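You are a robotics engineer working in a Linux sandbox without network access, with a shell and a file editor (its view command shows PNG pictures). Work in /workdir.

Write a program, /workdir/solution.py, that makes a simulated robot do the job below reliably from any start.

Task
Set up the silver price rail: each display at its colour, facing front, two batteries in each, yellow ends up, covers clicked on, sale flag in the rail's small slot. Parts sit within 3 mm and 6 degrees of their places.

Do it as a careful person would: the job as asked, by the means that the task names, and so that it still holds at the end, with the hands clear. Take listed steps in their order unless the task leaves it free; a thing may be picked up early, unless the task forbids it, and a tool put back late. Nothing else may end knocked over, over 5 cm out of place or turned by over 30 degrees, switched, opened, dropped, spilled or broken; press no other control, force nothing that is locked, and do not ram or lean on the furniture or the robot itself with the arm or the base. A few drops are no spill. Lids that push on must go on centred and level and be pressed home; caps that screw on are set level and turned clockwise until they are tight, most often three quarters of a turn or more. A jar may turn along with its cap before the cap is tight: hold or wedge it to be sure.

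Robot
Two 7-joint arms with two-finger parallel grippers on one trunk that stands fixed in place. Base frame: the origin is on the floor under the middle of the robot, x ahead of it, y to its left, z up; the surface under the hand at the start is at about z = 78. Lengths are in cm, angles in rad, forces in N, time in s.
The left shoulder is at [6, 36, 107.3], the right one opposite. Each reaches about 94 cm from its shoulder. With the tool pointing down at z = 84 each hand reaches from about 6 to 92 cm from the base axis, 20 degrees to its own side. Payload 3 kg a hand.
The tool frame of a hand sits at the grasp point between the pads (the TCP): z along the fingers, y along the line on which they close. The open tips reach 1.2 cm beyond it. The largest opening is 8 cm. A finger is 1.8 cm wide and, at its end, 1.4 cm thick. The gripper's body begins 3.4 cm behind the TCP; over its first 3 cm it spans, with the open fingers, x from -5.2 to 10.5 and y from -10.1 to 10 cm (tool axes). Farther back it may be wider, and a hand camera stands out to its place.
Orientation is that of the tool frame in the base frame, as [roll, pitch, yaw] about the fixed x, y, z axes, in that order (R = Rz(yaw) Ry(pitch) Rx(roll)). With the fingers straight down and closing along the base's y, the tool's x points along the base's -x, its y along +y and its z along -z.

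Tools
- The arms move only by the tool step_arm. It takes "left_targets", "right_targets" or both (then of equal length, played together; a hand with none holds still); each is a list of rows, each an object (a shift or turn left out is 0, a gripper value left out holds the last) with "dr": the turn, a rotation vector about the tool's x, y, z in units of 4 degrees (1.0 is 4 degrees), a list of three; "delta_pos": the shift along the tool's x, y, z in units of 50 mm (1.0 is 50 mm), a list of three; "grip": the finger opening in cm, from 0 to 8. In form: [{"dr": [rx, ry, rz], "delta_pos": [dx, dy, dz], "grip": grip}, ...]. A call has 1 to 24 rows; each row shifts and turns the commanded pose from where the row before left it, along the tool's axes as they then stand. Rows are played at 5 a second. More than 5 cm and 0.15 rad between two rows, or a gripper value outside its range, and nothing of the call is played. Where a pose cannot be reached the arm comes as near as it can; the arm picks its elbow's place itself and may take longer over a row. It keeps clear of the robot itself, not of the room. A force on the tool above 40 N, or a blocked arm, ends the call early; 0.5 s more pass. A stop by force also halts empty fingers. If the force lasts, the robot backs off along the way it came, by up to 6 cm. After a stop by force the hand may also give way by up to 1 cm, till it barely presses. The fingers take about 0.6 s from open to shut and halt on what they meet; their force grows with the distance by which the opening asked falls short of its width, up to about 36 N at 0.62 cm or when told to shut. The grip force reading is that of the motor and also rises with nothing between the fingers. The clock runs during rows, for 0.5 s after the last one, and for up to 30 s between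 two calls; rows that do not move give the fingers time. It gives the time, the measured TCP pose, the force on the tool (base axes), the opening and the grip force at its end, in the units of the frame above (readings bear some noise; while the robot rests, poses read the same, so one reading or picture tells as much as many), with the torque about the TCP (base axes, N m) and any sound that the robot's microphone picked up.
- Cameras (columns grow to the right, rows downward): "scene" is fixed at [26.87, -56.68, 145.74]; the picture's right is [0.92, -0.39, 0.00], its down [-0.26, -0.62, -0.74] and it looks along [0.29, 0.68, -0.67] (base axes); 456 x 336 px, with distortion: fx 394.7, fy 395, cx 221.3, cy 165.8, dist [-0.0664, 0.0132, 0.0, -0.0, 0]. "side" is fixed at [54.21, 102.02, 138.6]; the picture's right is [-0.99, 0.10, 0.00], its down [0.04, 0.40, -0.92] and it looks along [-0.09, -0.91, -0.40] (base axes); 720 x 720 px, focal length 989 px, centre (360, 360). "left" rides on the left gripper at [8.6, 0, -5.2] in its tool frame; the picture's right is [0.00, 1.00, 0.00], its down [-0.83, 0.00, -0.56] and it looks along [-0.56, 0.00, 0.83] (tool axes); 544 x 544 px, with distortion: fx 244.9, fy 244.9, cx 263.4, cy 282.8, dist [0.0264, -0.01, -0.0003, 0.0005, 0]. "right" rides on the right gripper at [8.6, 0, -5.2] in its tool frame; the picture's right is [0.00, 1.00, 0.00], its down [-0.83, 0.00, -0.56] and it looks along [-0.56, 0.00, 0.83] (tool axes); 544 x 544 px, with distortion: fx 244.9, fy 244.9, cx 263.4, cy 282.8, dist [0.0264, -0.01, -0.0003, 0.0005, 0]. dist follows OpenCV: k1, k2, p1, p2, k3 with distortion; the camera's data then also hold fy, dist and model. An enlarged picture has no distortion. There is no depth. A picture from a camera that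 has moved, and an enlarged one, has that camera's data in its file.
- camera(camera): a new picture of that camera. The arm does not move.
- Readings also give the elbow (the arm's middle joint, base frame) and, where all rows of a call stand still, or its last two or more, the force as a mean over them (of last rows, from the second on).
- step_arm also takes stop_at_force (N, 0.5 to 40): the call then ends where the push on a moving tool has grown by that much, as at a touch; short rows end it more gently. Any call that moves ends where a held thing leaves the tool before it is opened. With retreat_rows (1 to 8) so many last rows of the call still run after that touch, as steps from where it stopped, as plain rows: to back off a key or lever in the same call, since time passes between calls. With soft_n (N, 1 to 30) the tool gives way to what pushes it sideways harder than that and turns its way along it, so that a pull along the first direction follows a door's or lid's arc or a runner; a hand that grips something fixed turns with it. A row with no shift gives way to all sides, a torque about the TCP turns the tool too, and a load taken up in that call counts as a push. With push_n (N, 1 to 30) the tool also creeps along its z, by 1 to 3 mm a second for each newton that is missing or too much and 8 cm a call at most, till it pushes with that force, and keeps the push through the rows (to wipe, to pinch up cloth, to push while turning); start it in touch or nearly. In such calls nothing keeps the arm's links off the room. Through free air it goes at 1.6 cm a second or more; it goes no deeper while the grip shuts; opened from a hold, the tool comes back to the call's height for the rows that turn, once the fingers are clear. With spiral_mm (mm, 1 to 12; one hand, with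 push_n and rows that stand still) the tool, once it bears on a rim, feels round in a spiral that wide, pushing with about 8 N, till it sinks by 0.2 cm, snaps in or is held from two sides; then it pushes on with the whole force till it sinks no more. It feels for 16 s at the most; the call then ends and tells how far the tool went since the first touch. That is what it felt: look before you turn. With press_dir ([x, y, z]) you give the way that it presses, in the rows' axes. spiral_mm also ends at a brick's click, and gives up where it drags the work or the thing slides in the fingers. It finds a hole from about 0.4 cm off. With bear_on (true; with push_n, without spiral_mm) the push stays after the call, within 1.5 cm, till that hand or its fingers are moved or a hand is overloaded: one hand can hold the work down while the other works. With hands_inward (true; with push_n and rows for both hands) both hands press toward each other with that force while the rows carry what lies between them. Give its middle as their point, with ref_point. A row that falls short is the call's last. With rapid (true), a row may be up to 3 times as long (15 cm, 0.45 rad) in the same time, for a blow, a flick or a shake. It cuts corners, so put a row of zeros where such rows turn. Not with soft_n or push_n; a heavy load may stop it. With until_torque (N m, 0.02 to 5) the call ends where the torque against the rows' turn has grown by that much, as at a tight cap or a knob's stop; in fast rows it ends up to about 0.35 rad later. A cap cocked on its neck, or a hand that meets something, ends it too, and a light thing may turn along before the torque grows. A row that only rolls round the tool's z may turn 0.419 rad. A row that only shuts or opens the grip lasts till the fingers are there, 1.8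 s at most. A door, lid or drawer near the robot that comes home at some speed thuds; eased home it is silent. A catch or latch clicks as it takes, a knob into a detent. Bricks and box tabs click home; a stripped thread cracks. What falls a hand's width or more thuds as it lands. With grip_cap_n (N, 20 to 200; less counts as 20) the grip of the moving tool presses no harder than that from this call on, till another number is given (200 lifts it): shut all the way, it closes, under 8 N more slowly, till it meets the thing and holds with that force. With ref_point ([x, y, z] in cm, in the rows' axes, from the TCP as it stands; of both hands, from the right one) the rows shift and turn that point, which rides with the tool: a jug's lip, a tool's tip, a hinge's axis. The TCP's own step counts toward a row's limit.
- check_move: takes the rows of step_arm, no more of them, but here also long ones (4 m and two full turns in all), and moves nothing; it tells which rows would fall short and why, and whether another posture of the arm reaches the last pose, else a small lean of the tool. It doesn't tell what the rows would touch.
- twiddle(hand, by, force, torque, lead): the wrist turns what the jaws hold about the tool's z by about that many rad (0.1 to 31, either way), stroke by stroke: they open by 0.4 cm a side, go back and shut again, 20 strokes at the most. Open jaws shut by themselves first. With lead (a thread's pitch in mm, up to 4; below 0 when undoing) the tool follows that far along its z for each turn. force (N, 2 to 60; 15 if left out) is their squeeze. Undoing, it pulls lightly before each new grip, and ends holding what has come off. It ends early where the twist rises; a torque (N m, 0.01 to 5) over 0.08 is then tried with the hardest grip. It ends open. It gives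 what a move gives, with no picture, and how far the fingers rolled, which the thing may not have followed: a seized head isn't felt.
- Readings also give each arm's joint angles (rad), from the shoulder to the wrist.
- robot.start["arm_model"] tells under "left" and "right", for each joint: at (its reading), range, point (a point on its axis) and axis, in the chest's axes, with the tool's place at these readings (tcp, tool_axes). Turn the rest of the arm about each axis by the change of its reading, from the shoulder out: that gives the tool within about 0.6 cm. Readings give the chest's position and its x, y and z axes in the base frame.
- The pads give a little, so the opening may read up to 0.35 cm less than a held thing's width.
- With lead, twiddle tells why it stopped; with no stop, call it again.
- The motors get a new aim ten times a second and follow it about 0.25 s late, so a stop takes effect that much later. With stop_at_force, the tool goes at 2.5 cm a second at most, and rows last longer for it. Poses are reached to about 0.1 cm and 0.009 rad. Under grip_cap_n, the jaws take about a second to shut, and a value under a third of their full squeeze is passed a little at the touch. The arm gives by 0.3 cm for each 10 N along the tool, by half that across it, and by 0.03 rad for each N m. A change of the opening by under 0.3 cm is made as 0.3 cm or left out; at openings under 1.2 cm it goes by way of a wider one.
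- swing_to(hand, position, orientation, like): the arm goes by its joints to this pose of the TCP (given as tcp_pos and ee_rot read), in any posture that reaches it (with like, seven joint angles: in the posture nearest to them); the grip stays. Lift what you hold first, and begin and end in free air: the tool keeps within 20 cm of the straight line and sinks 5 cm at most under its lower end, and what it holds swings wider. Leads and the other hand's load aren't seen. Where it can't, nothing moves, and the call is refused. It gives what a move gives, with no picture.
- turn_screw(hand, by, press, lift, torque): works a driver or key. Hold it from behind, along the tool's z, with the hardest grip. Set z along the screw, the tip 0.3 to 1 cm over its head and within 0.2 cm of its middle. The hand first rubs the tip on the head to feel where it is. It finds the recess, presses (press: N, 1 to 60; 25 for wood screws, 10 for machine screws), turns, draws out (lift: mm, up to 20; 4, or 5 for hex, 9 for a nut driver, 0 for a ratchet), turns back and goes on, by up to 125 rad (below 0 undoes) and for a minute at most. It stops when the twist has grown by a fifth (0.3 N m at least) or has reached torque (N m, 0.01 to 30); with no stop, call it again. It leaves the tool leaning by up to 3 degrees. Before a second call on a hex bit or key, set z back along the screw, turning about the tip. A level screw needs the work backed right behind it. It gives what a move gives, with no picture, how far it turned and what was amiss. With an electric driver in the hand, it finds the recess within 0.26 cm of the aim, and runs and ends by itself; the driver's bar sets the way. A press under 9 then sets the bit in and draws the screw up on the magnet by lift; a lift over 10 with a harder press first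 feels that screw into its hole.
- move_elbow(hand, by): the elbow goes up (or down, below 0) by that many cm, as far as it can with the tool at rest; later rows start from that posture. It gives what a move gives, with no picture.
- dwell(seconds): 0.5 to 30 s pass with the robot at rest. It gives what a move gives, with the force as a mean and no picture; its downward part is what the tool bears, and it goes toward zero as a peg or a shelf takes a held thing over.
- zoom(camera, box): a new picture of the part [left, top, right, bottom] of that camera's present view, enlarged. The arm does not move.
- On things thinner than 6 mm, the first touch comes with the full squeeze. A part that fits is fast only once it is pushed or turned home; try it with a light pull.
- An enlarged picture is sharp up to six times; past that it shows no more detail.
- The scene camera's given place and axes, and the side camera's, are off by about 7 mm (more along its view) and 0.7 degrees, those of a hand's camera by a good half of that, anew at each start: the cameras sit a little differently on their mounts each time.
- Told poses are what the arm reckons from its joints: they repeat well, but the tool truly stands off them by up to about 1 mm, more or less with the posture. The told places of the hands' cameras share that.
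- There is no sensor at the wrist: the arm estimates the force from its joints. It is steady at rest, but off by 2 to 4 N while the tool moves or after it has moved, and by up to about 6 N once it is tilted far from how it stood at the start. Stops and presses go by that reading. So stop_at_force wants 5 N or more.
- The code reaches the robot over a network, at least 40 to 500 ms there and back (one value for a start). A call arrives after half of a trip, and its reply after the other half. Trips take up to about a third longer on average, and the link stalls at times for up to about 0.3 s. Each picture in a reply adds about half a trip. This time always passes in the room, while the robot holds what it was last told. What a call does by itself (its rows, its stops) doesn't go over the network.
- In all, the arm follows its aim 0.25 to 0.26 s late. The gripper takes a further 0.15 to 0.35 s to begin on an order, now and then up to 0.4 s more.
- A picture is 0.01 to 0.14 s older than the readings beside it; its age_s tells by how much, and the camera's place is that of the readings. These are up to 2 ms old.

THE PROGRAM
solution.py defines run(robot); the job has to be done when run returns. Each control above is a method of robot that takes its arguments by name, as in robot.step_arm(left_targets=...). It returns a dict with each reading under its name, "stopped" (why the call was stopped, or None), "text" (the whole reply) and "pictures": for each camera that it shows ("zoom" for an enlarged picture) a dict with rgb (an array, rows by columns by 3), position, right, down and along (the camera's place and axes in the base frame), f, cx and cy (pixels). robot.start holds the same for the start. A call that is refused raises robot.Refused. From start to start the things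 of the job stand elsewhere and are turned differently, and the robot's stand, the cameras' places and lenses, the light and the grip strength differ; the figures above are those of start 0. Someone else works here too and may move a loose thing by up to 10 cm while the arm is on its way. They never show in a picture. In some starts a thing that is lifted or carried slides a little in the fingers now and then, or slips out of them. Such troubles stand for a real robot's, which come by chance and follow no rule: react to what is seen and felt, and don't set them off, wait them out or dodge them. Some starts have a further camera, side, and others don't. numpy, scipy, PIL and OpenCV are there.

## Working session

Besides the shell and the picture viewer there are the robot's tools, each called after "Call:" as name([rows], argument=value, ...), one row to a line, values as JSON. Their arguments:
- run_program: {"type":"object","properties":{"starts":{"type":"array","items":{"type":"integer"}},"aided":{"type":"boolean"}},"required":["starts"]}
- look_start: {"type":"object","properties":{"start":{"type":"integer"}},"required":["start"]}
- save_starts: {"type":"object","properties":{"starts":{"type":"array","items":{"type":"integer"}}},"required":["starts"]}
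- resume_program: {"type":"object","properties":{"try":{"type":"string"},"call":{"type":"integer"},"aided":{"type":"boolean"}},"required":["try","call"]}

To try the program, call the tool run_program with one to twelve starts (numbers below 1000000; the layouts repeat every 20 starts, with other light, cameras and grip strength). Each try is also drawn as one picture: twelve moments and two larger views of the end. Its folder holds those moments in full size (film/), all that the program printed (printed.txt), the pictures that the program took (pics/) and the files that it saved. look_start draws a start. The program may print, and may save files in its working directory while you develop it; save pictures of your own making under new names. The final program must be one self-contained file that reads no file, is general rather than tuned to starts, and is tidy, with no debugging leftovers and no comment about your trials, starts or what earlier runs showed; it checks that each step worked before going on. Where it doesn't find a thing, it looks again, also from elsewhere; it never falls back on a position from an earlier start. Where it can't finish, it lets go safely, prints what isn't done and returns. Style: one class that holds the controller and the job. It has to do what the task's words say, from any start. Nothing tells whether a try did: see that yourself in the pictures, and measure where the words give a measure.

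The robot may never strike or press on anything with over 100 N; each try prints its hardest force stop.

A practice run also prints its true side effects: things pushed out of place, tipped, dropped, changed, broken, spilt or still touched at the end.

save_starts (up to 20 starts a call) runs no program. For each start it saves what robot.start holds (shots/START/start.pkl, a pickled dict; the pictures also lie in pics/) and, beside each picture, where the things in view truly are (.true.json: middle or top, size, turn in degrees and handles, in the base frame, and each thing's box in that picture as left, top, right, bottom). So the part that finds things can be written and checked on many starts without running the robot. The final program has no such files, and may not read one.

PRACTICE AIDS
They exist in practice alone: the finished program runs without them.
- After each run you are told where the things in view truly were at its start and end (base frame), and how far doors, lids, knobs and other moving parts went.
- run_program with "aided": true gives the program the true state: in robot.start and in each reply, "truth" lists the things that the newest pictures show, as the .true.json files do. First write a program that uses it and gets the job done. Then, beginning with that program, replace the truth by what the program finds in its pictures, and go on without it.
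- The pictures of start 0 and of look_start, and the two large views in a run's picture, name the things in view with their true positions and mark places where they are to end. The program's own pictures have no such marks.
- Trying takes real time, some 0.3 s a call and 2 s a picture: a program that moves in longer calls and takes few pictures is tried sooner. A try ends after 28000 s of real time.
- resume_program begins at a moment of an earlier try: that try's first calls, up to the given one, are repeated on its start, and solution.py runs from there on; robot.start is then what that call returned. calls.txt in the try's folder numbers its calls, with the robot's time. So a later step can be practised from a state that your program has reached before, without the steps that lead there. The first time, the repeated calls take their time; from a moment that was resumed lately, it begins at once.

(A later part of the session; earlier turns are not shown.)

```bash
cd /workdir; ls; ls dev; wc -l dev/src/*.py; cat dev/mk.sh
```

```text
dev
pics
runs
shots
solution.py
start0
c1.py
c2.py
c3.py
c4.py
c5.py
c6.py
c7.py
c8.py
c9.py
chk.py
col1.py
e1.py
e2.py
ed.py
fit1.py
fit2.py
h.py
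hx.py
last.sh
lib.py
mk.sh
mont.py
off.py
one.py
p1.py
p2.py
p3.py
p4.py
p5.py
p6.py
pc.py
rep.py
runs.txt
s1.py
s2.py
solution_051.py
src
src_v1
src_v2
src_v3
src_v4
src_v5
src_v6
stress.py
t1.py
t10.py
t11.py
t12.py
t13.py
t2.py
t3.py
t4.py
t5.py
t6.py
t7.py
t8.py
t9.py
vis.py
wrap.py
x1.py
x2.py
x3.py
x4.py
  371 dev/src/a_head.py
  229 dev/src/b_ctl.py
  260 dev/src/c_vis.py
  516 dev/src/d_job.py
 1376 total
#!/bin/bash
# mk.sh [dev [state.pkl [extra.py]]] : builds solution.py from dev/src (with the dev wrapper if asked; state = resume from that dump)
cd /workdir/dev; cat src/*.py > ../solution.py
if [ "$1" = dev ]; then cat wrap.py >> ../solution.py; [ -n "$2" ] && echo "RESUME='$2'" >> ../solution.py; [ -n "$3" ] && cat $3 >> ../solution.py; fi
python3 -m py_compile ../solution.py; rm -rf ../__pycache__
```

```bash
cd /workdir; cat dev/src/a_head.py dev/src/b_ctl.py
```

```text
"""Set up the price rail: displays, batteries, covers and the sale flag.

Lengths are in cm, angles in rad, forces in N, hues in degrees. A pose is a 4 x 4 matrix in the
base frame. A thing's own frame sits at its middle: x toward its back, y along it, z up.

Things are found and measured by laying their shapes (edges and painted spots) over the pictures
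of the hand cameras.
"""
from contextlib import suppress
from itertools import product
from types import SimpleNamespace

import cv2
import numpy as np
from numpy.linalg import inv, norm
from scipy.optimize import least_squares
from scipy.spatial.transform import Rotation

AXES = np.eye(3)
X, Y, Z = AXES
DOWN = np.diag([-1.0, 1.0, -1.0, 1.0])
SIDES = {"left": 1, "right": -1}
OTHER = {"left": "right", "right": "left"}
SHOULDERS = {hand: np.array([6.0, 36.0 * side, 107.3]) for hand, side in SIDES.items()}
TABLE_HEIGHT = 78.0
FINGERTIP = 1.2
# The gripper's body as boxes that reach back to the wrist: least x, most x, half of y, front z. The camera is last.
PALM = ((-2.0, 2.0, 10.3, -3.4), (-2.8, 2.8, 10.3, -6.0), (-5.3, 0.0, 1.9, -3.5), (-5.5, 5.5, 9.5, -10.0),
        (0.0, 7.0, 1.5, -7.0), (9.0, 10.6, 1.5, -5.8), (6.8, 9.4, 1.5, -4.5))

POCKETS = (-7.5, 2.5, 12.5)
SLOT = -15.0
BORES = (-2.0, 2.0)
YELLOW, RED, BLUE = 46.0, 0.0, 205.0

# How far a pose may be off, as shifts and turns: along the base's axes, or the tool's for a held part.
STANDING = (0.4, 0.4, 0.15, 0.03, 0.03, 0.06)
LOOSE = (0.3, 0.3, 0.3, 0.06, 0.06, 0.06)
MEASURED = (0.1, 0.1, 0.08, 0.015, 0.015, 0.01)
HELD = (0.3, 0.1, 0.5, 0.02, 0.08, 0.02)

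# Views of the left hand (the right one's mirror them): shift from the middle, yaw, pitch, distance.
SURVEY = (((0, 0), 0.4, -0.1, 34), ((-2, 13), 0, 0.4, 28), ((0, -12), 0, -0.3, 26),
          ((-3, -10), -0.8, 0.1, 24), ((4, 4), -1.57, 0, 21))
# Pairs of views (yaw, pitch) for a search.
SIGHTS = (((0, 0.3), (-0.5, -0.1)), ((-1.4, 0.2), (0.5, 0.1)), ((-2.0, 0.1), (0, -0.3)))
CLOSE_UPS = ((1.1, -0.1), (0, -0.1), (-1.4, -0.1), (-2.8, -0.1))
# Shifts along the tool's x and y with which a part is offered to its seat, one after the other.
OFFERS = ((0, 0), (0, 0), (0.07, 0), (-0.07, 0), (0, 0.07), (0, -0.07), (0.14, 0), (-0.14, 0), (0.1, 0.08),
          (-0.1, -0.08), (0.1, -0.08), (-0.1, 0.08), (0.22, 0), (-0.22, 0))

SEEDS = 200000  # random poses with which a search begins
UNSEEN = 0.3  # the rating of what a picture does not show
# What a sample of a shape looks like: two kinds of edges, then spots, the first in the thing's own colour.
EDGE, CONTOUR, OWN, VIVID, PLAIN, PALE, DARK = range(7)
SAMPLE = np.dtype([("point", "f4", 3), ("along", "f4", 3), ("faces", "f4", (2, 3)),
                   ("rounding", "f4"), ("look", "i4")])


def frame(position=(0, 0, 0), turn=(0, 0, 0)):
    """Pose from a position and a rotation vector; also for stacks of them."""
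    pose = np.zeros(np.broadcast_shapes(np.shape(position), np.shape(turn))[:-1] + (4, 4))
    pose[..., :3, :3], pose[..., :3, 3], pose[..., 3, 3] = Rotation.from_rotvec(turn).as_matrix(), position, 1
    return pose


QUARTER_TURNS = frame(turn=Rotation.create_group("O").as_rotvec())


def place(pose):
    return pose[..., :3, 3]


def apply(pose, points):
    return np.asarray(points) @ pose[:3, :3].T + place(pose)


def nudged(pose, step, axes=AXES):
    """The pose shifted by step[:3] and turned about its own origin by step[3:], along axes."""
    step = np.asarray(step, float)
    moved = frame(turn=step[..., 3:] @ axes.T) @ pose
    moved[..., :3, 3] = place(pose) + step[..., :3] @ axes.T
    return moved


def raised(pose, height):
    return frame(Z * height) @ pose


def offset(start, end, axes=AXES):
    """The step that nudges one pose into another."""
    turn = Rotation.from_matrix(end[:3, :3] @ start[:3, :3].T).as_rotvec()
    return np.r_[(place(end) - place(start)) @ axes, turn @ axes]


def backed(tool, distance):
    return tool @ frame(-Z * distance)


def heading(pose):
    return np.arctan2(pose[..., 1, 0] - pose[..., 0, 1], pose[..., 0, 0] + pose[..., 1, 1])


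def levelled(pose):
    return frame(place(pose), Z * heading(pose))


def tool_pose(position, yaw=0.0, tilt=(0, 0)):
    """Pose of a tool that points down, is turned by yaw and then tilted about the base's x and y."""
    return frame(position, (*tilt, 0)) @ frame(turn=Z * yaw) @ DOWN


def wrapped(angle, middle):
    return middle + (angle - middle + np.pi) % (2 * np.pi) - np.pi


def tool_yaw(tool, hand="left"):
    """The yaw of a tool, within the span through which the wrist of that hand can turn."""
    return wrapped(heading(tool @ DOWN), -1.15 * SIDES[hand])


def tool_tilt(tool):
    return offset(tool_pose(place(tool), tool_yaw(tool)), tool)[3:5]


def unit(vectors):
    return vectors / np.maximum(norm(vectors, axis=-1, keepdims=True), 1e-9)


def ramp(value, low, high):
    return np.clip((value - low) / (high - low), 0, 1)


def corners(pose, size):
    return apply(pose, np.array(list(product((-0.5, 0.5), repeat=3))) * size)


def gap_between(boxes, others):
    """A lower bound on the distance of two groups of boxes (poses, size); below 0 where they overlap."""
    least = np.inf
    for (back, size), (pose, other_size) in product([(inv(pose), size) for pose, size in boxes], others):
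        between = back @ pose
        turn, shift = between[..., :3, :3], place(between)
        first = abs(shift) - (size + abs(turn) @ other_size) / 2
        second = abs(np.einsum("...i,...ij->...j", shift, turn)) - (other_size + size @ abs(turn)) / 2
        least = np.minimum(least, np.maximum(first, second).max(-1))
    return least


def first_hit(eye, rays, boxes):
    """How many ray lengths lie between the eye and the nearest of the boxes."""
    nearest = np.full(len(rays), np.inf)
    for pose, size in boxes:
        start, way = apply(inv(pose), eye), rays @ pose[:3, :3] + 1e-9
        low, high = (-size / 2 - start) / way, (size / 2 - start) / way
        enter, leave = np.minimum(low, high).max(1), np.maximum(low, high).min(1)
        nearest = np.where((enter < leave) & (enter > 0), np.minimum(nearest, enter), nearest)
    return nearest


def picked(image, pixels):
    """The values of an image at a grid of points that may lie between its pixels."""
    return cv2.remap(image, pixels.astype(np.float32), None, cv2.INTER_LINEAR, borderMode=cv2.BORDER_REPLICATE)


def samples(points, along, face, other_face, look, rounding=0.0):
    """Points of a shape with their direction, the faces that meet there and what they look like."""
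    made = np.zeros(len(points), SAMPLE)
    made["point"], made["along"], made["look"], made["rounding"] = points, along, look, rounding
    made["faces"][:, 0], made["faces"][:, 1] = face, other_face
    return made


def spaced(length, step):
    count = max(1, round(length / step))
    return ((np.arange(count) + 0.5) / count - 0.5)[:, None] * length


def block(middle, size, rounding=0.0, steps=(0.4, 0.4, 0.4)):
    """The twelve edges of a box, sampled in steps along its axes."""
    edges = []
    for axis, first, second in product(range(3), (-1, 1), (-1, 1)):
        face, other = first * AXES[axis - 1], second * AXES[axis - 2]
        centre = middle + (face + other) * (np.array(size) / 2 - rounding * (1 - 0.5 ** 0.5))
        points = centre + spaced(size[axis] - 2 * rounding, steps[axis]) * AXES[axis]
        edges.append(samples(points, AXES[axis], face, other, EDGE, rounding))
    return np.concatenate(edges)


def outline(middle, size, face, step=0.4):
    """The border of a rectangle on a face."""
    first, second = np.flatnonzero(size)
    return np.concatenate([
        samples(middle + sign * AXES[across] * size[across] / 2 + spaced(size[along], step) * AXES[along],
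                AXES[along], face, face, EDGE)
        for (along, across), sign in product(((first, second), (second, first)), (-1, 1))])


def painted(middle, size, face, look, step=0.9):
    """Spots all over a rectangle on a face."""
    grid = product(*(spaced(length, step)[:, 0] for length in size))
    return samples(np.add(middle, list(grid)), X, face, face, look)


def walls(middle, size, look, step=0.9):
    """Spots on the four upright faces of a box."""
    return np.concatenate([painted(middle + face * size / 2, size * (1 - abs(face)), face, look, step)
                           for face in (X, -X, Y, -Y)])


def spokes(count, shift=0.0):
    angles = (np.arange(count) + shift) * 2 * np.pi / count
    return np.c_[np.cos(angles), np.sin(angles), np.zeros(count)]


def ring(middle, diameter, face=None, look=EDGE, wall=False, count=16):
    """A level circle that lies on a face, on the wall of a rod, or between the two."""
    out = spokes(count)
    face = out if face is None else face
    return samples(middle + out * diameter / 2, np.cross(Z, out), face, out if wall else face, look)


def rod(heights, diameter, count=16):
    """The lines of an upright rod; of these the two that bound it in a picture show."""
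    return np.concatenate([samples(Z * height + spokes(count) * diameter / 2, Z, spokes(count, -0.5),
                                   spokes(count, 0.5), CONTOUR) for height in heights])


def holds_on(box, closing, ways, shifts, depths, leans=(0,)):
    """Holds on a box: the tool comes along a way, shifted off the middle, reaches in by a depth and leans."""
    middle, size = np.array(box)
    holds = []
    for way, shift, depth, lean, flip in product(ways, shifts, depths, leans, (1, -1)):
        side = np.cross(closing, way)
        tips = frame(middle + side * shift - way * (abs(way) @ size / 2 - depth - FINGERTIP + 0.9 * abs(lean)))
        tips[:3, :3] = np.c_[flip * side, flip * closing, way]
        cost = 3 * (depths[0] - depth) + abs(shift) + 3 * abs(lean)
        holds.append((backed(tips @ frame(turn=Y * lean), FINGERTIP), norm(closing * size), cost))
    return holds


def shape(name, size, solids, parts, entry=0.0, turns=1, holds=()):
    """A kind of thing. A part goes entry deep into its seat, which takes it in so many turns about z."""
    every = np.random.default_rng(0).permutation(np.concatenate(parts))
    holds = np.array(list(holds), [("tool", "f8", (4, 4)), ("width", "f8"), ("cost", "f8")])
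    return SimpleNamespace(name=name, size=np.array(size, float), edges=every[every["look"] <= CONTOUR],
                           spots=every[every["look"] > CONTOUR], entry=entry, holds=holds,
                           solids=[(frame(middle), np.array(extent, float)) for middle, extent in solids],
                           turns=frame(turn=np.outer(np.arange(turns), Z) * 2 * np.pi / turns))


def board_shape():
    slab, rack = ((0, 0, -0.9), (20.5, 48.4, 1.4)), ((-4.75, -17, 0.7), (8.6, 12.4, 1.8))
    return shape("parts board", (20.5, 48.4, 3.2), [slab, rack], [
        block(*slab, steps=(1, 1, 1)), block(*rack, steps=(0.7, 0.7, 0.7)),
        painted((2.3, 0, -0.2), (3.6, 48, 0), Z, OWN, 1.8), painted((7, -21.5, -0.2), (6, 5, 0), Z, OWN, 2),
        painted((-4.75, -17, 1.6), (8, 12, 0), Z, PALE, 2)])


def rail_shape():
    body = ((0, 0, 0), (4.88, 36, 3))
    parts = [block(*body, steps=(0.7, 0.7, 0.7)), outline((0, SLOT, 1.5), (0.46, 2.07, 0), Z, 0.3),
             painted((1.8, 0, 1.5), (0.5, 36, 0), Z, PLAIN, 3), painted((-1.5, -15, 1.5), (1, 5, 0), Z, PLAIN)]
    for y in POCKETS:
        parts += [outline((0, y, 1.5), (2.28, 8.48, 0), Z, 0.6), outline((-1.85, y, 1.5), (0.9, 8, 0), Z, 0.5),
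                  painted((-1.85, y, 1.5), (0.5, 7.6, 0), Z, VIVID, 0.7),
                  painted((-1.85, y + 4.9, 1.5), (0.5, 1, 0), Z, PLAIN, 0.4)]
    return shape("rail", body[1], [body], parts)


def display_shape():
    body, neck = ((0, 0, -0.26), (2.2, 8.4, 6.12)), ((0, 0, 3.1), (1.6, 7.76, 0.6))
    parts = [block(*body, rounding=0.1), block(*neck), outline((-1.1, 0, 0.37), (0, 7.23, 3.82), -X),
             painted((-1.1, 0, 0.38), (0, 6.6, 3.2), -X, PLAIN), painted((-1.1, 0, -2), (0, 8, 0.5), -X, OWN),
             painted((1.1, 0, 0.2), (0, 8, 4.6), X, OWN), painted((0, 0, 3.4), (1.2, 7.4, 0), Z, DARK, 0.7),
             painted((0, 0, -3.4), (1.8, 8, 0), -Z, OWN)]
    for sign, bore in zip((-1, 1), BORES):
        parts += [ring((0, bore, 3.4), 1.12, Z, count=20),
                  painted((0, 4.2 * sign, 0.2), (1.8, 0, 4.6), Y * sign, OWN, 0.8),
                  painted((0.97 * sign, 0, 2.8), (0.1, 8, 0), Z, OWN)]
    whole = ((0, 0, 0), (2.2, 8.4, 6.8))
    holds = (holds_on(whole, X, (-Z, Z), (0,), (2.1, 1.5, 1.0, 0.7, 0.4))
             + holds_on(whole, X, (-Y, Y), (0, -1.8, 1.8), (2.0, 1.0))
             + holds_on(whole, Z, (-X, X), (0, -1.5, 1.5, -3, 3), (0.45, 0.0)))
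    return shape("display", whole[1], [body, neck], parts, entry=1.4, holds=holds)


def battery_shape():
    width, top, band = 1.04, 2.1, 0.76
    parts = [rod(np.arange(-2, 2, 0.25), width), ring(Z * top, width, Z, wall=True, count=24),
             ring(Z * band, width, count=24), ring(Z * -2.12, width - 0.02, -Z, wall=True, count=24),
             ring(Z * 2.22, 0.38, Z, count=8), ring(Z * top, 0.72, Z, OWN, count=8)]
    parts += [ring(Z * height, width, look=OWN, count=8) for height in (1.0, 1.4, 1.8)]
    parts += [ring(Z * height, width, look=DARK, count=8) for height in (0.4, -0.3, -1.5)]
    whole = ((0, 0, 0), (width, width, 4.44))
    holds = holds_on(whole, Y, (-X, X), (0, -0.7, 0.7, -1.4, 1.4), (-0.3, -0.45))
    holds += holds_on(whole, Z, (-X, X), (0, -0.5, 0.5), (-0.3, -0.45, -0.8))
    holds += holds_on(whole, Y, (X,), (0, -1.4, 1.4), (-0.3,), (0.3, -0.3, 0.5))
    holds += holds_on(whole, Z, (X,), (0, -0.5, 0.5), (-0.3,), (0.3, -0.3, 0.5))
    for closing in spokes(8)[:4]:
        holds += holds_on(whole, closing, (-Z, Z), (0,), (0.9, 0.4))
        holds += holds_on(whole, closing, (-Z, Z), (0,), (0.9,), (0.5, -0.5))
    return shape("battery", whole[1], [((0, 0, -0.07), (0.8, 0.8, 4.3))], parts, entry=3.4, turns=8, holds=holds)


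def cover_shape():
    body = ((0, 0, 0), np.array((2.2, 8.4, 2.0)))
    parts = [block(*body, rounding=0.15, steps=(0.1, 0.3, 0.1)), outline(-Z, (1.76, 7.96, 0), -Z, 0.3),
             painted(Z, (2.2, 8.4, 0), Z, PALE, 0.7), painted(-Z, (2.2, 8.4, 0), -Z, PLAIN), walls(*body, PLAIN)]
    holds = (holds_on(body, X, (-Z,), (0, -1, 1, -2, 2), (0.2, 0.0))
             + holds_on(body, X, (Z,), (0, -1.5, 1.5, -3, 3), (0.25, 0.0))
             + holds_on(body, Z, (-X, X), (0, -1.5, 1.5, -3, 3), (0.45, 0.1))
             + holds_on(body, X, (-Y, Y), (0,), (1.2, 0.5)))
    return shape("cover", body[1], [body], parts, entry=1.6, turns=2, holds=holds)


def flag_shape():
    stem, head = ((0, 0, -1.64), (0.38, 2.0, 7.32)), ((0, 0, 3.71), (0.38, 5.2, 3.42))
    parts = [block(*stem, rounding=0.05), block(*head, rounding=0.15), painted(Z * 5.4, (0.1, 5, 0), Z, OWN, 0.5)]
    for face in (X, -X):
        parts += [painted(face * 0.19 - Z, (0, 1.8, 6), face, OWN),
                  painted(face * 0.2 + Z * 2.45, (0, 5, 0.3), face, OWN, 0.6),
                  painted(face * 0.2 + Z * 5.05, (0, 5, 0.3), face, OWN, 0.6)]
    for face in (Y, -Y):
        parts += [painted(face - Z, (0.1, 0, 6), face, OWN), painted(face * 2.6 + Z * 3.75, (0.1, 0, 3), face, OWN)]
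    holds = (holds_on(head, Y, (-Z,), (0,), (0.5, 0.2)) + holds_on(stem, Y, (Z,), (0,), (1.5,))
             + holds_on(head, Y, (-X, X), (0,), (-0.85, -0.95))
             + holds_on(((0, 0, 0.6), stem[1]), Y, (-X, X), (0,), (-0.85, -0.95))
             + holds_on(stem, Y, (-X, X), (-0.8, 0.8, -2.4, 2.4), (-0.85, -0.95)))
    return shape("sale flag", (0.4, 5.2, 10.8), [stem, head], parts, entry=2.0, turns=2, holds=holds)


BOARD, RAIL, DISPLAY = board_shape(), rail_shape(), display_shape()
BATTERY, COVER, FLAG = battery_shape(), cover_shape(), flag_shape()


def new_thing(shape, hue):
    """A thing in the room. A part is given a host and a seat: the mouth of its place in the host's frame."""
    return SimpleNamespace(shape=shape, hue=hue, pose=np.eye(4), origin=None, in_tool=None, width=None,
                           host=None, seat=None, fitted=False, clicked=False, tries=0, shoves=[],
                           misses=np.zeros(len(shape.holds)))


def loose(thing):
    """Tells whether a thing is a part that still waits to be fitted."""
    return thing.host is not None and not thing.fitted


def hand_boxes(tool, opening):
    """The fingers, the body and the camera of a hand; also for stacks of poses and openings."""
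    boxes = []
    for sign in (-1, 1):
        finger = np.multiply.outer(np.minimum(opening, 8) / 2, sign * Y)
        boxes += [(finger + (0, sign * 0.72, 0.1), (1.8, 1.44, 2.2)),
                  (finger + (0, sign * 1.6, -2.2), (2.2, 3.0, 2.4))]
    boxes += [(((low + high) / 2, 0, front - 8), (high - low, 2 * half, 16)) for low, high, half, front in PALM]
    return [(tool @ frame(middle), np.array(size, float)) for middle, size in boxes]


def strain(hand, tool):
    """How awkward poses are for an arm, by its reach and the roll of its wrist; infinite where it can't take them."""
    axes, flange = tool[..., :3, :3], place(backed(tool, 20.7)) - SHOULDERS[hand]
    forearm = np.einsum("...i,...ij->...j", unit(flange * (0.7, 0.7, 1) - 30 * Z), axes) * (1, 1, 0)
    reach = norm(flange - 8.8 * np.einsum("...ij,...j->...i", axes, unit(forearm)), axis=-1)
    yaw = SIDES[hand] * tool_yaw(tool, hand)
    roll = wrapped(SIDES[hand] * np.arctan2(-forearm[..., 1], -forearm[..., 0]), yaw)
    able = (reach < 71.3) & (abs(roll + 0.75) < 2.55) & (abs(yaw + 1.15) < 3) & (norm(forearm, axis=-1) > 0.35)
    able &= norm(flange + SHOULDERS[hand] - SHOULDERS[OTHER[hand]], axis=-1) > 36
    return np.where(able, ((roll + 0.6) / 1.8) ** 4 + 0.3 * abs(yaw) + 0.3 * np.maximum(0, reach - 63), np.inf)


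class RailSetter:
    """Drives the arms and the cameras, and does the job with them."""

    def __init__(self, robot):
        self.robot = robot
        self.random = np.random.default_rng(0)
        self.things = []
        self.hand = None
        self.held = None
        self.reply = robot.start
        self.tools = {hand: self.reading(hand) for hand in SIDES}
        self.mounts = {hand: [] for hand in SIDES}
        self.camera_errors = {hand: np.eye(4) for hand in SIDES}
        self.whites = {}
        self.lenses = {}
        self.rail = None
        self.board = None

    # ---- arms

    @property
    def tool(self):
        return self.tools[self.hand]

    @property
    def opening(self):
        return self.reply[self.hand + "_width"]

    def reading(self, hand):
        turn = Rotation.from_euler("xyz", self.reply[hand + "_ee_rot"]).as_rotvec()
        return frame(self.reply[hand + "_tcp_pos"], turn)

    def set_tool(self, hand, pose):
        self.tools[hand] = pose
        if self.held and hand == self.hand:
            self.held.pose = pose @ self.held.in_tool

    def play(self, rows, **options):
        """Plays rows with the working hand; tells whether they ran to their end."""
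        for first in range(0, len(rows), 24):
            self.reply = self.robot.step_arm(**{self.hand + "_targets": rows[first:first + 24]}, **options)
            self.set_tool(self.hand, self.reading(self.hand))
            if self.reply["stopped"]:
                return False
        return True

    def move(self, goal, stride=None, grip=None, easing=(), **options):
        """Takes the tool straight to a pose, more gently with a load; extra rows end the easing distances before it."""
        stride = stride or (1.5 if self.held else 4.0)
        start, end = (np.r_[place(tool), tool_yaw(tool, self.hand), tool_tilt(tool)] for tool in (self.tool, goal))
        length, turn = norm((end - start)[:3]), norm((end - start)[3:])
        shares = np.linspace(0, 1, int(max(length / stride, turn / 0.12)) + 2)
        shares = np.union1d(shares, [1 - distance / length for distance in easing if distance < length])
        path = [tool_pose(stop[:3], stop[3], stop[4:]) for stop in start + np.outer(shares, end - start)]
        rows = []
        for before, after in zip(path, path[1:]):
            step = offset(before, after, before[:3, :3])
            rows.append({"delta_pos": (step[:3] / 5).tolist(), "dr": (np.degrees(step[3:]) / 4).tolist()})
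        if grip is not None:
            rows[0]["grip"] = min(8.0, float(grip))
        return self.play(rows, **options)

    def feel(self, goal):
        """Moves slowly, at the end more so, and stops at a touch."""
        return self.move(goal, stride=0.5, easing=(0.3, 0.2, 0.1), stop_at_force=7)

    def grip(self, opening):
        self.play([{"grip": min(8.0, float(opening))}])

    def overhead(self, tool):
        """A pose drawn back along the fingers till the hand and its load pass over everything."""
        boxes = hand_boxes(tool, 8) + (self.solids(self.held, tool @ self.held.in_tool) if self.held else [])
        tops = [self.top(thing) for thing in self.things if thing is not self.held] + [TABLE_HEIGHT + 11]
        climb = max(tops) + 1.2 - min(corners(*box)[:, 2].min() for box in boxes)
        return backed(tool, max(0.0, climb) / max(0.5, -tool[2, 2]))

    def rise(self):
        goal = self.overhead(self.tool)
        if norm(place(goal) - place(self.tool)) < 0.3:
            return True
        return self.move(goal, stop_at_force=15) if self.held else self.move(goal)

    def unwind(self):
        """Swings an arm whose shoulder has wound up back into its plain posture, high above the table."""
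        joints = self.reply[self.hand + "_joint angles"]
        if max(abs(joints[0]), abs(joints[2])) < 2.0:
            return
        self.move(tool_pose((50, 30 * SIDES[self.hand], 110), tool_yaw(self.tool)))
        with suppress(self.robot.Refused):
            self.reply = self.robot.swing_to(hand=self.hand, position=self.reply[self.hand + "_tcp_pos"],
                                             orientation=self.reply[self.hand + "_ee_rot"],
                                             like=[0, 0, 0, 2.2, 0, 1.1, joints[6]])
            self.set_tool(self.hand, self.reading(self.hand))

    def travel(self, goal, grip=None):
        """Goes up, then across to a pose, or to above it where it lies low."""
        goal = self.overhead(goal)
        if not self.rise():
            return False
        self.unwind()
        if not self.move(goal, grip=grip):
            return False
        return norm(place(goal) - place(self.tool)) < 0.8 or self.move(goal)

    def park(self, hand):
        self.hand = hand
        goal = tool_pose((36, 46 * SIDES[hand], 110))
        if norm(place(goal) - place(self.tool)) > 3:
            self.move(raised(self.tool, max(0.0, 102 - place(self.tool)[2])))
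            self.move(goal)

    def use(self, hand):
        """Makes a hand the working one, with the other out of its way."""
        if hand != self.hand:
            self.park(OTHER[hand])
            self.hand = hand

    # ---- things

    def set_pose(self, thing, pose):
        """Moves a thing along with what sits in it."""
        for other in self.things:
            if other.host is thing and other.fitted:
                self.set_pose(other, pose @ inv(thing.pose) @ other.pose)
        thing.pose = pose
        if thing is self.held:
            thing.in_tool = inv(self.tool) @ pose

    @staticmethod
    def top(thing):
        return corners(thing.pose, thing.shape.size)[:, 2].max()

    @staticmethod
    def solids(thing, pose=None):
        return [((thing.pose if pose is None else pose) @ middle, size) for middle, size in thing.shape.solids]

    def table(self):
        height = place(self.board.pose)[2] - BOARD.size[2] / 2 if self.board else TABLE_HEIGHT - 1
        return frame(Z * (height - 5)), np.array([400, 400, 10])

    def obstacles(self, but):
        return [box for thing in self.things if thing is not but for box in self.solids(thing)]

    def ground(self, points, boxes):
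        """The height of the table, or of the boxes on it, at these points."""
        sky = points[0] + 1000 * Z
        return sky[2] + (points - sky)[:, 2] * first_hit(sky, points - sky, boxes + [self.table()])

    # ---- pictures

    def make_view(self, hand, picture):
        """A picture without distortion and colour cast, with its camera and its edges."""
        told = frame(picture["position"], Rotation.from_matrix(
            np.array([picture["right"], picture["down"], picture["along"]]).T).as_rotvec())
        lens = np.array([[picture["f"], 0, picture["cx"] - 0.5],
                         [0, picture.get("fy", picture["f"]), picture["cy"] - 0.5], [0, 0, 1]])
        image = np.asarray(picture["rgb"], np.float32)
        if picture.get("dist") is not None:
            maps = cv2.initUndistortRectifyMap(lens, np.array(picture["dist"], float), None, lens,
                                               image.shape[1::-1], cv2.CV_32FC1)
            image = cv2.remap(image, *maps, cv2.INTER_CUBIC, borderMode=cv2.BORDER_REPLICATE)
        if hand not in self.whites:
            self.whites[hand], self.lenses[hand] = self.white_of(image), lens
        image = cv2.GaussianBlur(np.maximum(image, 0) / self.whites[hand], (0, 0), 0.8)

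        self.mounts[hand].append(offset(np.eye(4), inv(self.reading(hand)) @ told))
        self.set_tool(hand, told @ inv(self.mount(hand)))
        own, other = (hand_boxes(self.tools[side], self.reply[side + "_width"]) for side in (hand, OTHER[hand]))
        load = self.held if hand == self.hand else None
        gap, normal = self.edge_maps(image)
        return SimpleNamespace(hand=hand, told=told, lens=lens, image=image, gap=gap, normal=normal,
                               hsv=cv2.split(cv2.cvtColor(image, cv2.COLOR_RGB2HSV)), screens=own[:-1] + other,
                               load=load, load_boxes=self.solids(load) if load else [])

    @staticmethod
    def white_of(image):
        """The colour of the light grey things in a wide picture."""
        pixels = image[::4, ::4].reshape(-1, 3) + 1
        pixels = pixels[pixels.min(1) > 0.6 * pixels.max(1)]
        light = pixels[pixels.sum(1) > np.percentile(pixels.sum(1), 60)]
        return np.median(light, axis=0)

    @staticmethod
    def edge_maps(image):
        """For each pixel, the distance to the nearest edge and that edge's normal."""
        contrast = cv2.GaussianBlur(np.log(image + 0.25), (0, 0), 0.6)
        slopes = np.stack([cv2.Sobel(contrast, cv2.CV_32F, 1, 0), cv2.Sobel(contrast, cv2.CV_32F, 0, 1)], -1) / 8
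        strongest = (slopes ** 2).sum(-1).argmax(-1)
        slope = np.take_along_axis(slopes, strongest[..., None, None], 2)[:, :, 0]
        low = max(0.009, 2.5 * float(np.median(norm(slope, axis=-1))))
        scaled = (slope * 10000).astype(np.int16)
        edges = cv2.Canny(scaled[..., 0].copy(), scaled[..., 1].copy(), low * 10000, low * 18000, L2gradient=True)
        edges[0, 0] = 255
        gap, nearest = cv2.distanceTransformWithLabels(255 - edges, cv2.DIST_L2, 5, labelType=cv2.DIST_LABEL_PIXEL)
        return gap, unit(slope[edges > 0])[nearest - 1]

    def mount(self, hand):
        """The told camera in the tool's frame, as the mean of all readings."""
        return nudged(np.eye(4), np.mean(self.mounts[hand], axis=0))

    def camera(self, view):
        return view.told @ self.camera_errors[view.hand]

    def look(self, *boxes):
        """A picture from the working hand, enlarged on the boxes (pose, size) where there are any."""
        if boxes:
            points = np.vstack([corners(pose, size + 1.6) for pose, size in boxes])
            camera = self.tool @ self.mount(self.hand) @ self.camera_errors[self.hand]
            pixels = np.clip(self.project(camera, self.lenses[self.hand], points)[0], 0, 543)
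            low, high = pixels.min(0), pixels.max(0)
            span = int(max(120, *(high - low)))
            if span < 450:
                left, top = np.clip((low + high - span) / 2, 0, 544 - span).astype(int).tolist()
                reply = self.robot.zoom(camera=self.hand, box=[left, top, left + span, top + span])
                return self.make_view(self.hand, reply["pictures"]["zoom"])
        return self.make_view(self.hand, self.robot.camera(camera=self.hand)["pictures"][self.hand])

    def look_from(self, target, yaw, pitch, distance, *boxes):
        """A picture of a point from a given side; the right hand's yaw mirrors the left one's."""
        tool = frame(turn=Z * yaw * SIDES[self.hand]) @ frame(turn=Y * pitch) @ DOWN
        sight = apply(self.mount(self.hand), unit(np.array([0, -0.2, 1])) * distance)
        self.travel(frame(target - apply(tool, sight)) @ tool)
        return self.look(*boxes)

    @staticmethod
    def project(camera, lens, points):
        seen = apply(inv(camera), points) @ lens.T
        return seen[:, :2] / np.maximum(seen[:, 2:], 0.5), seen[:, 2]
```

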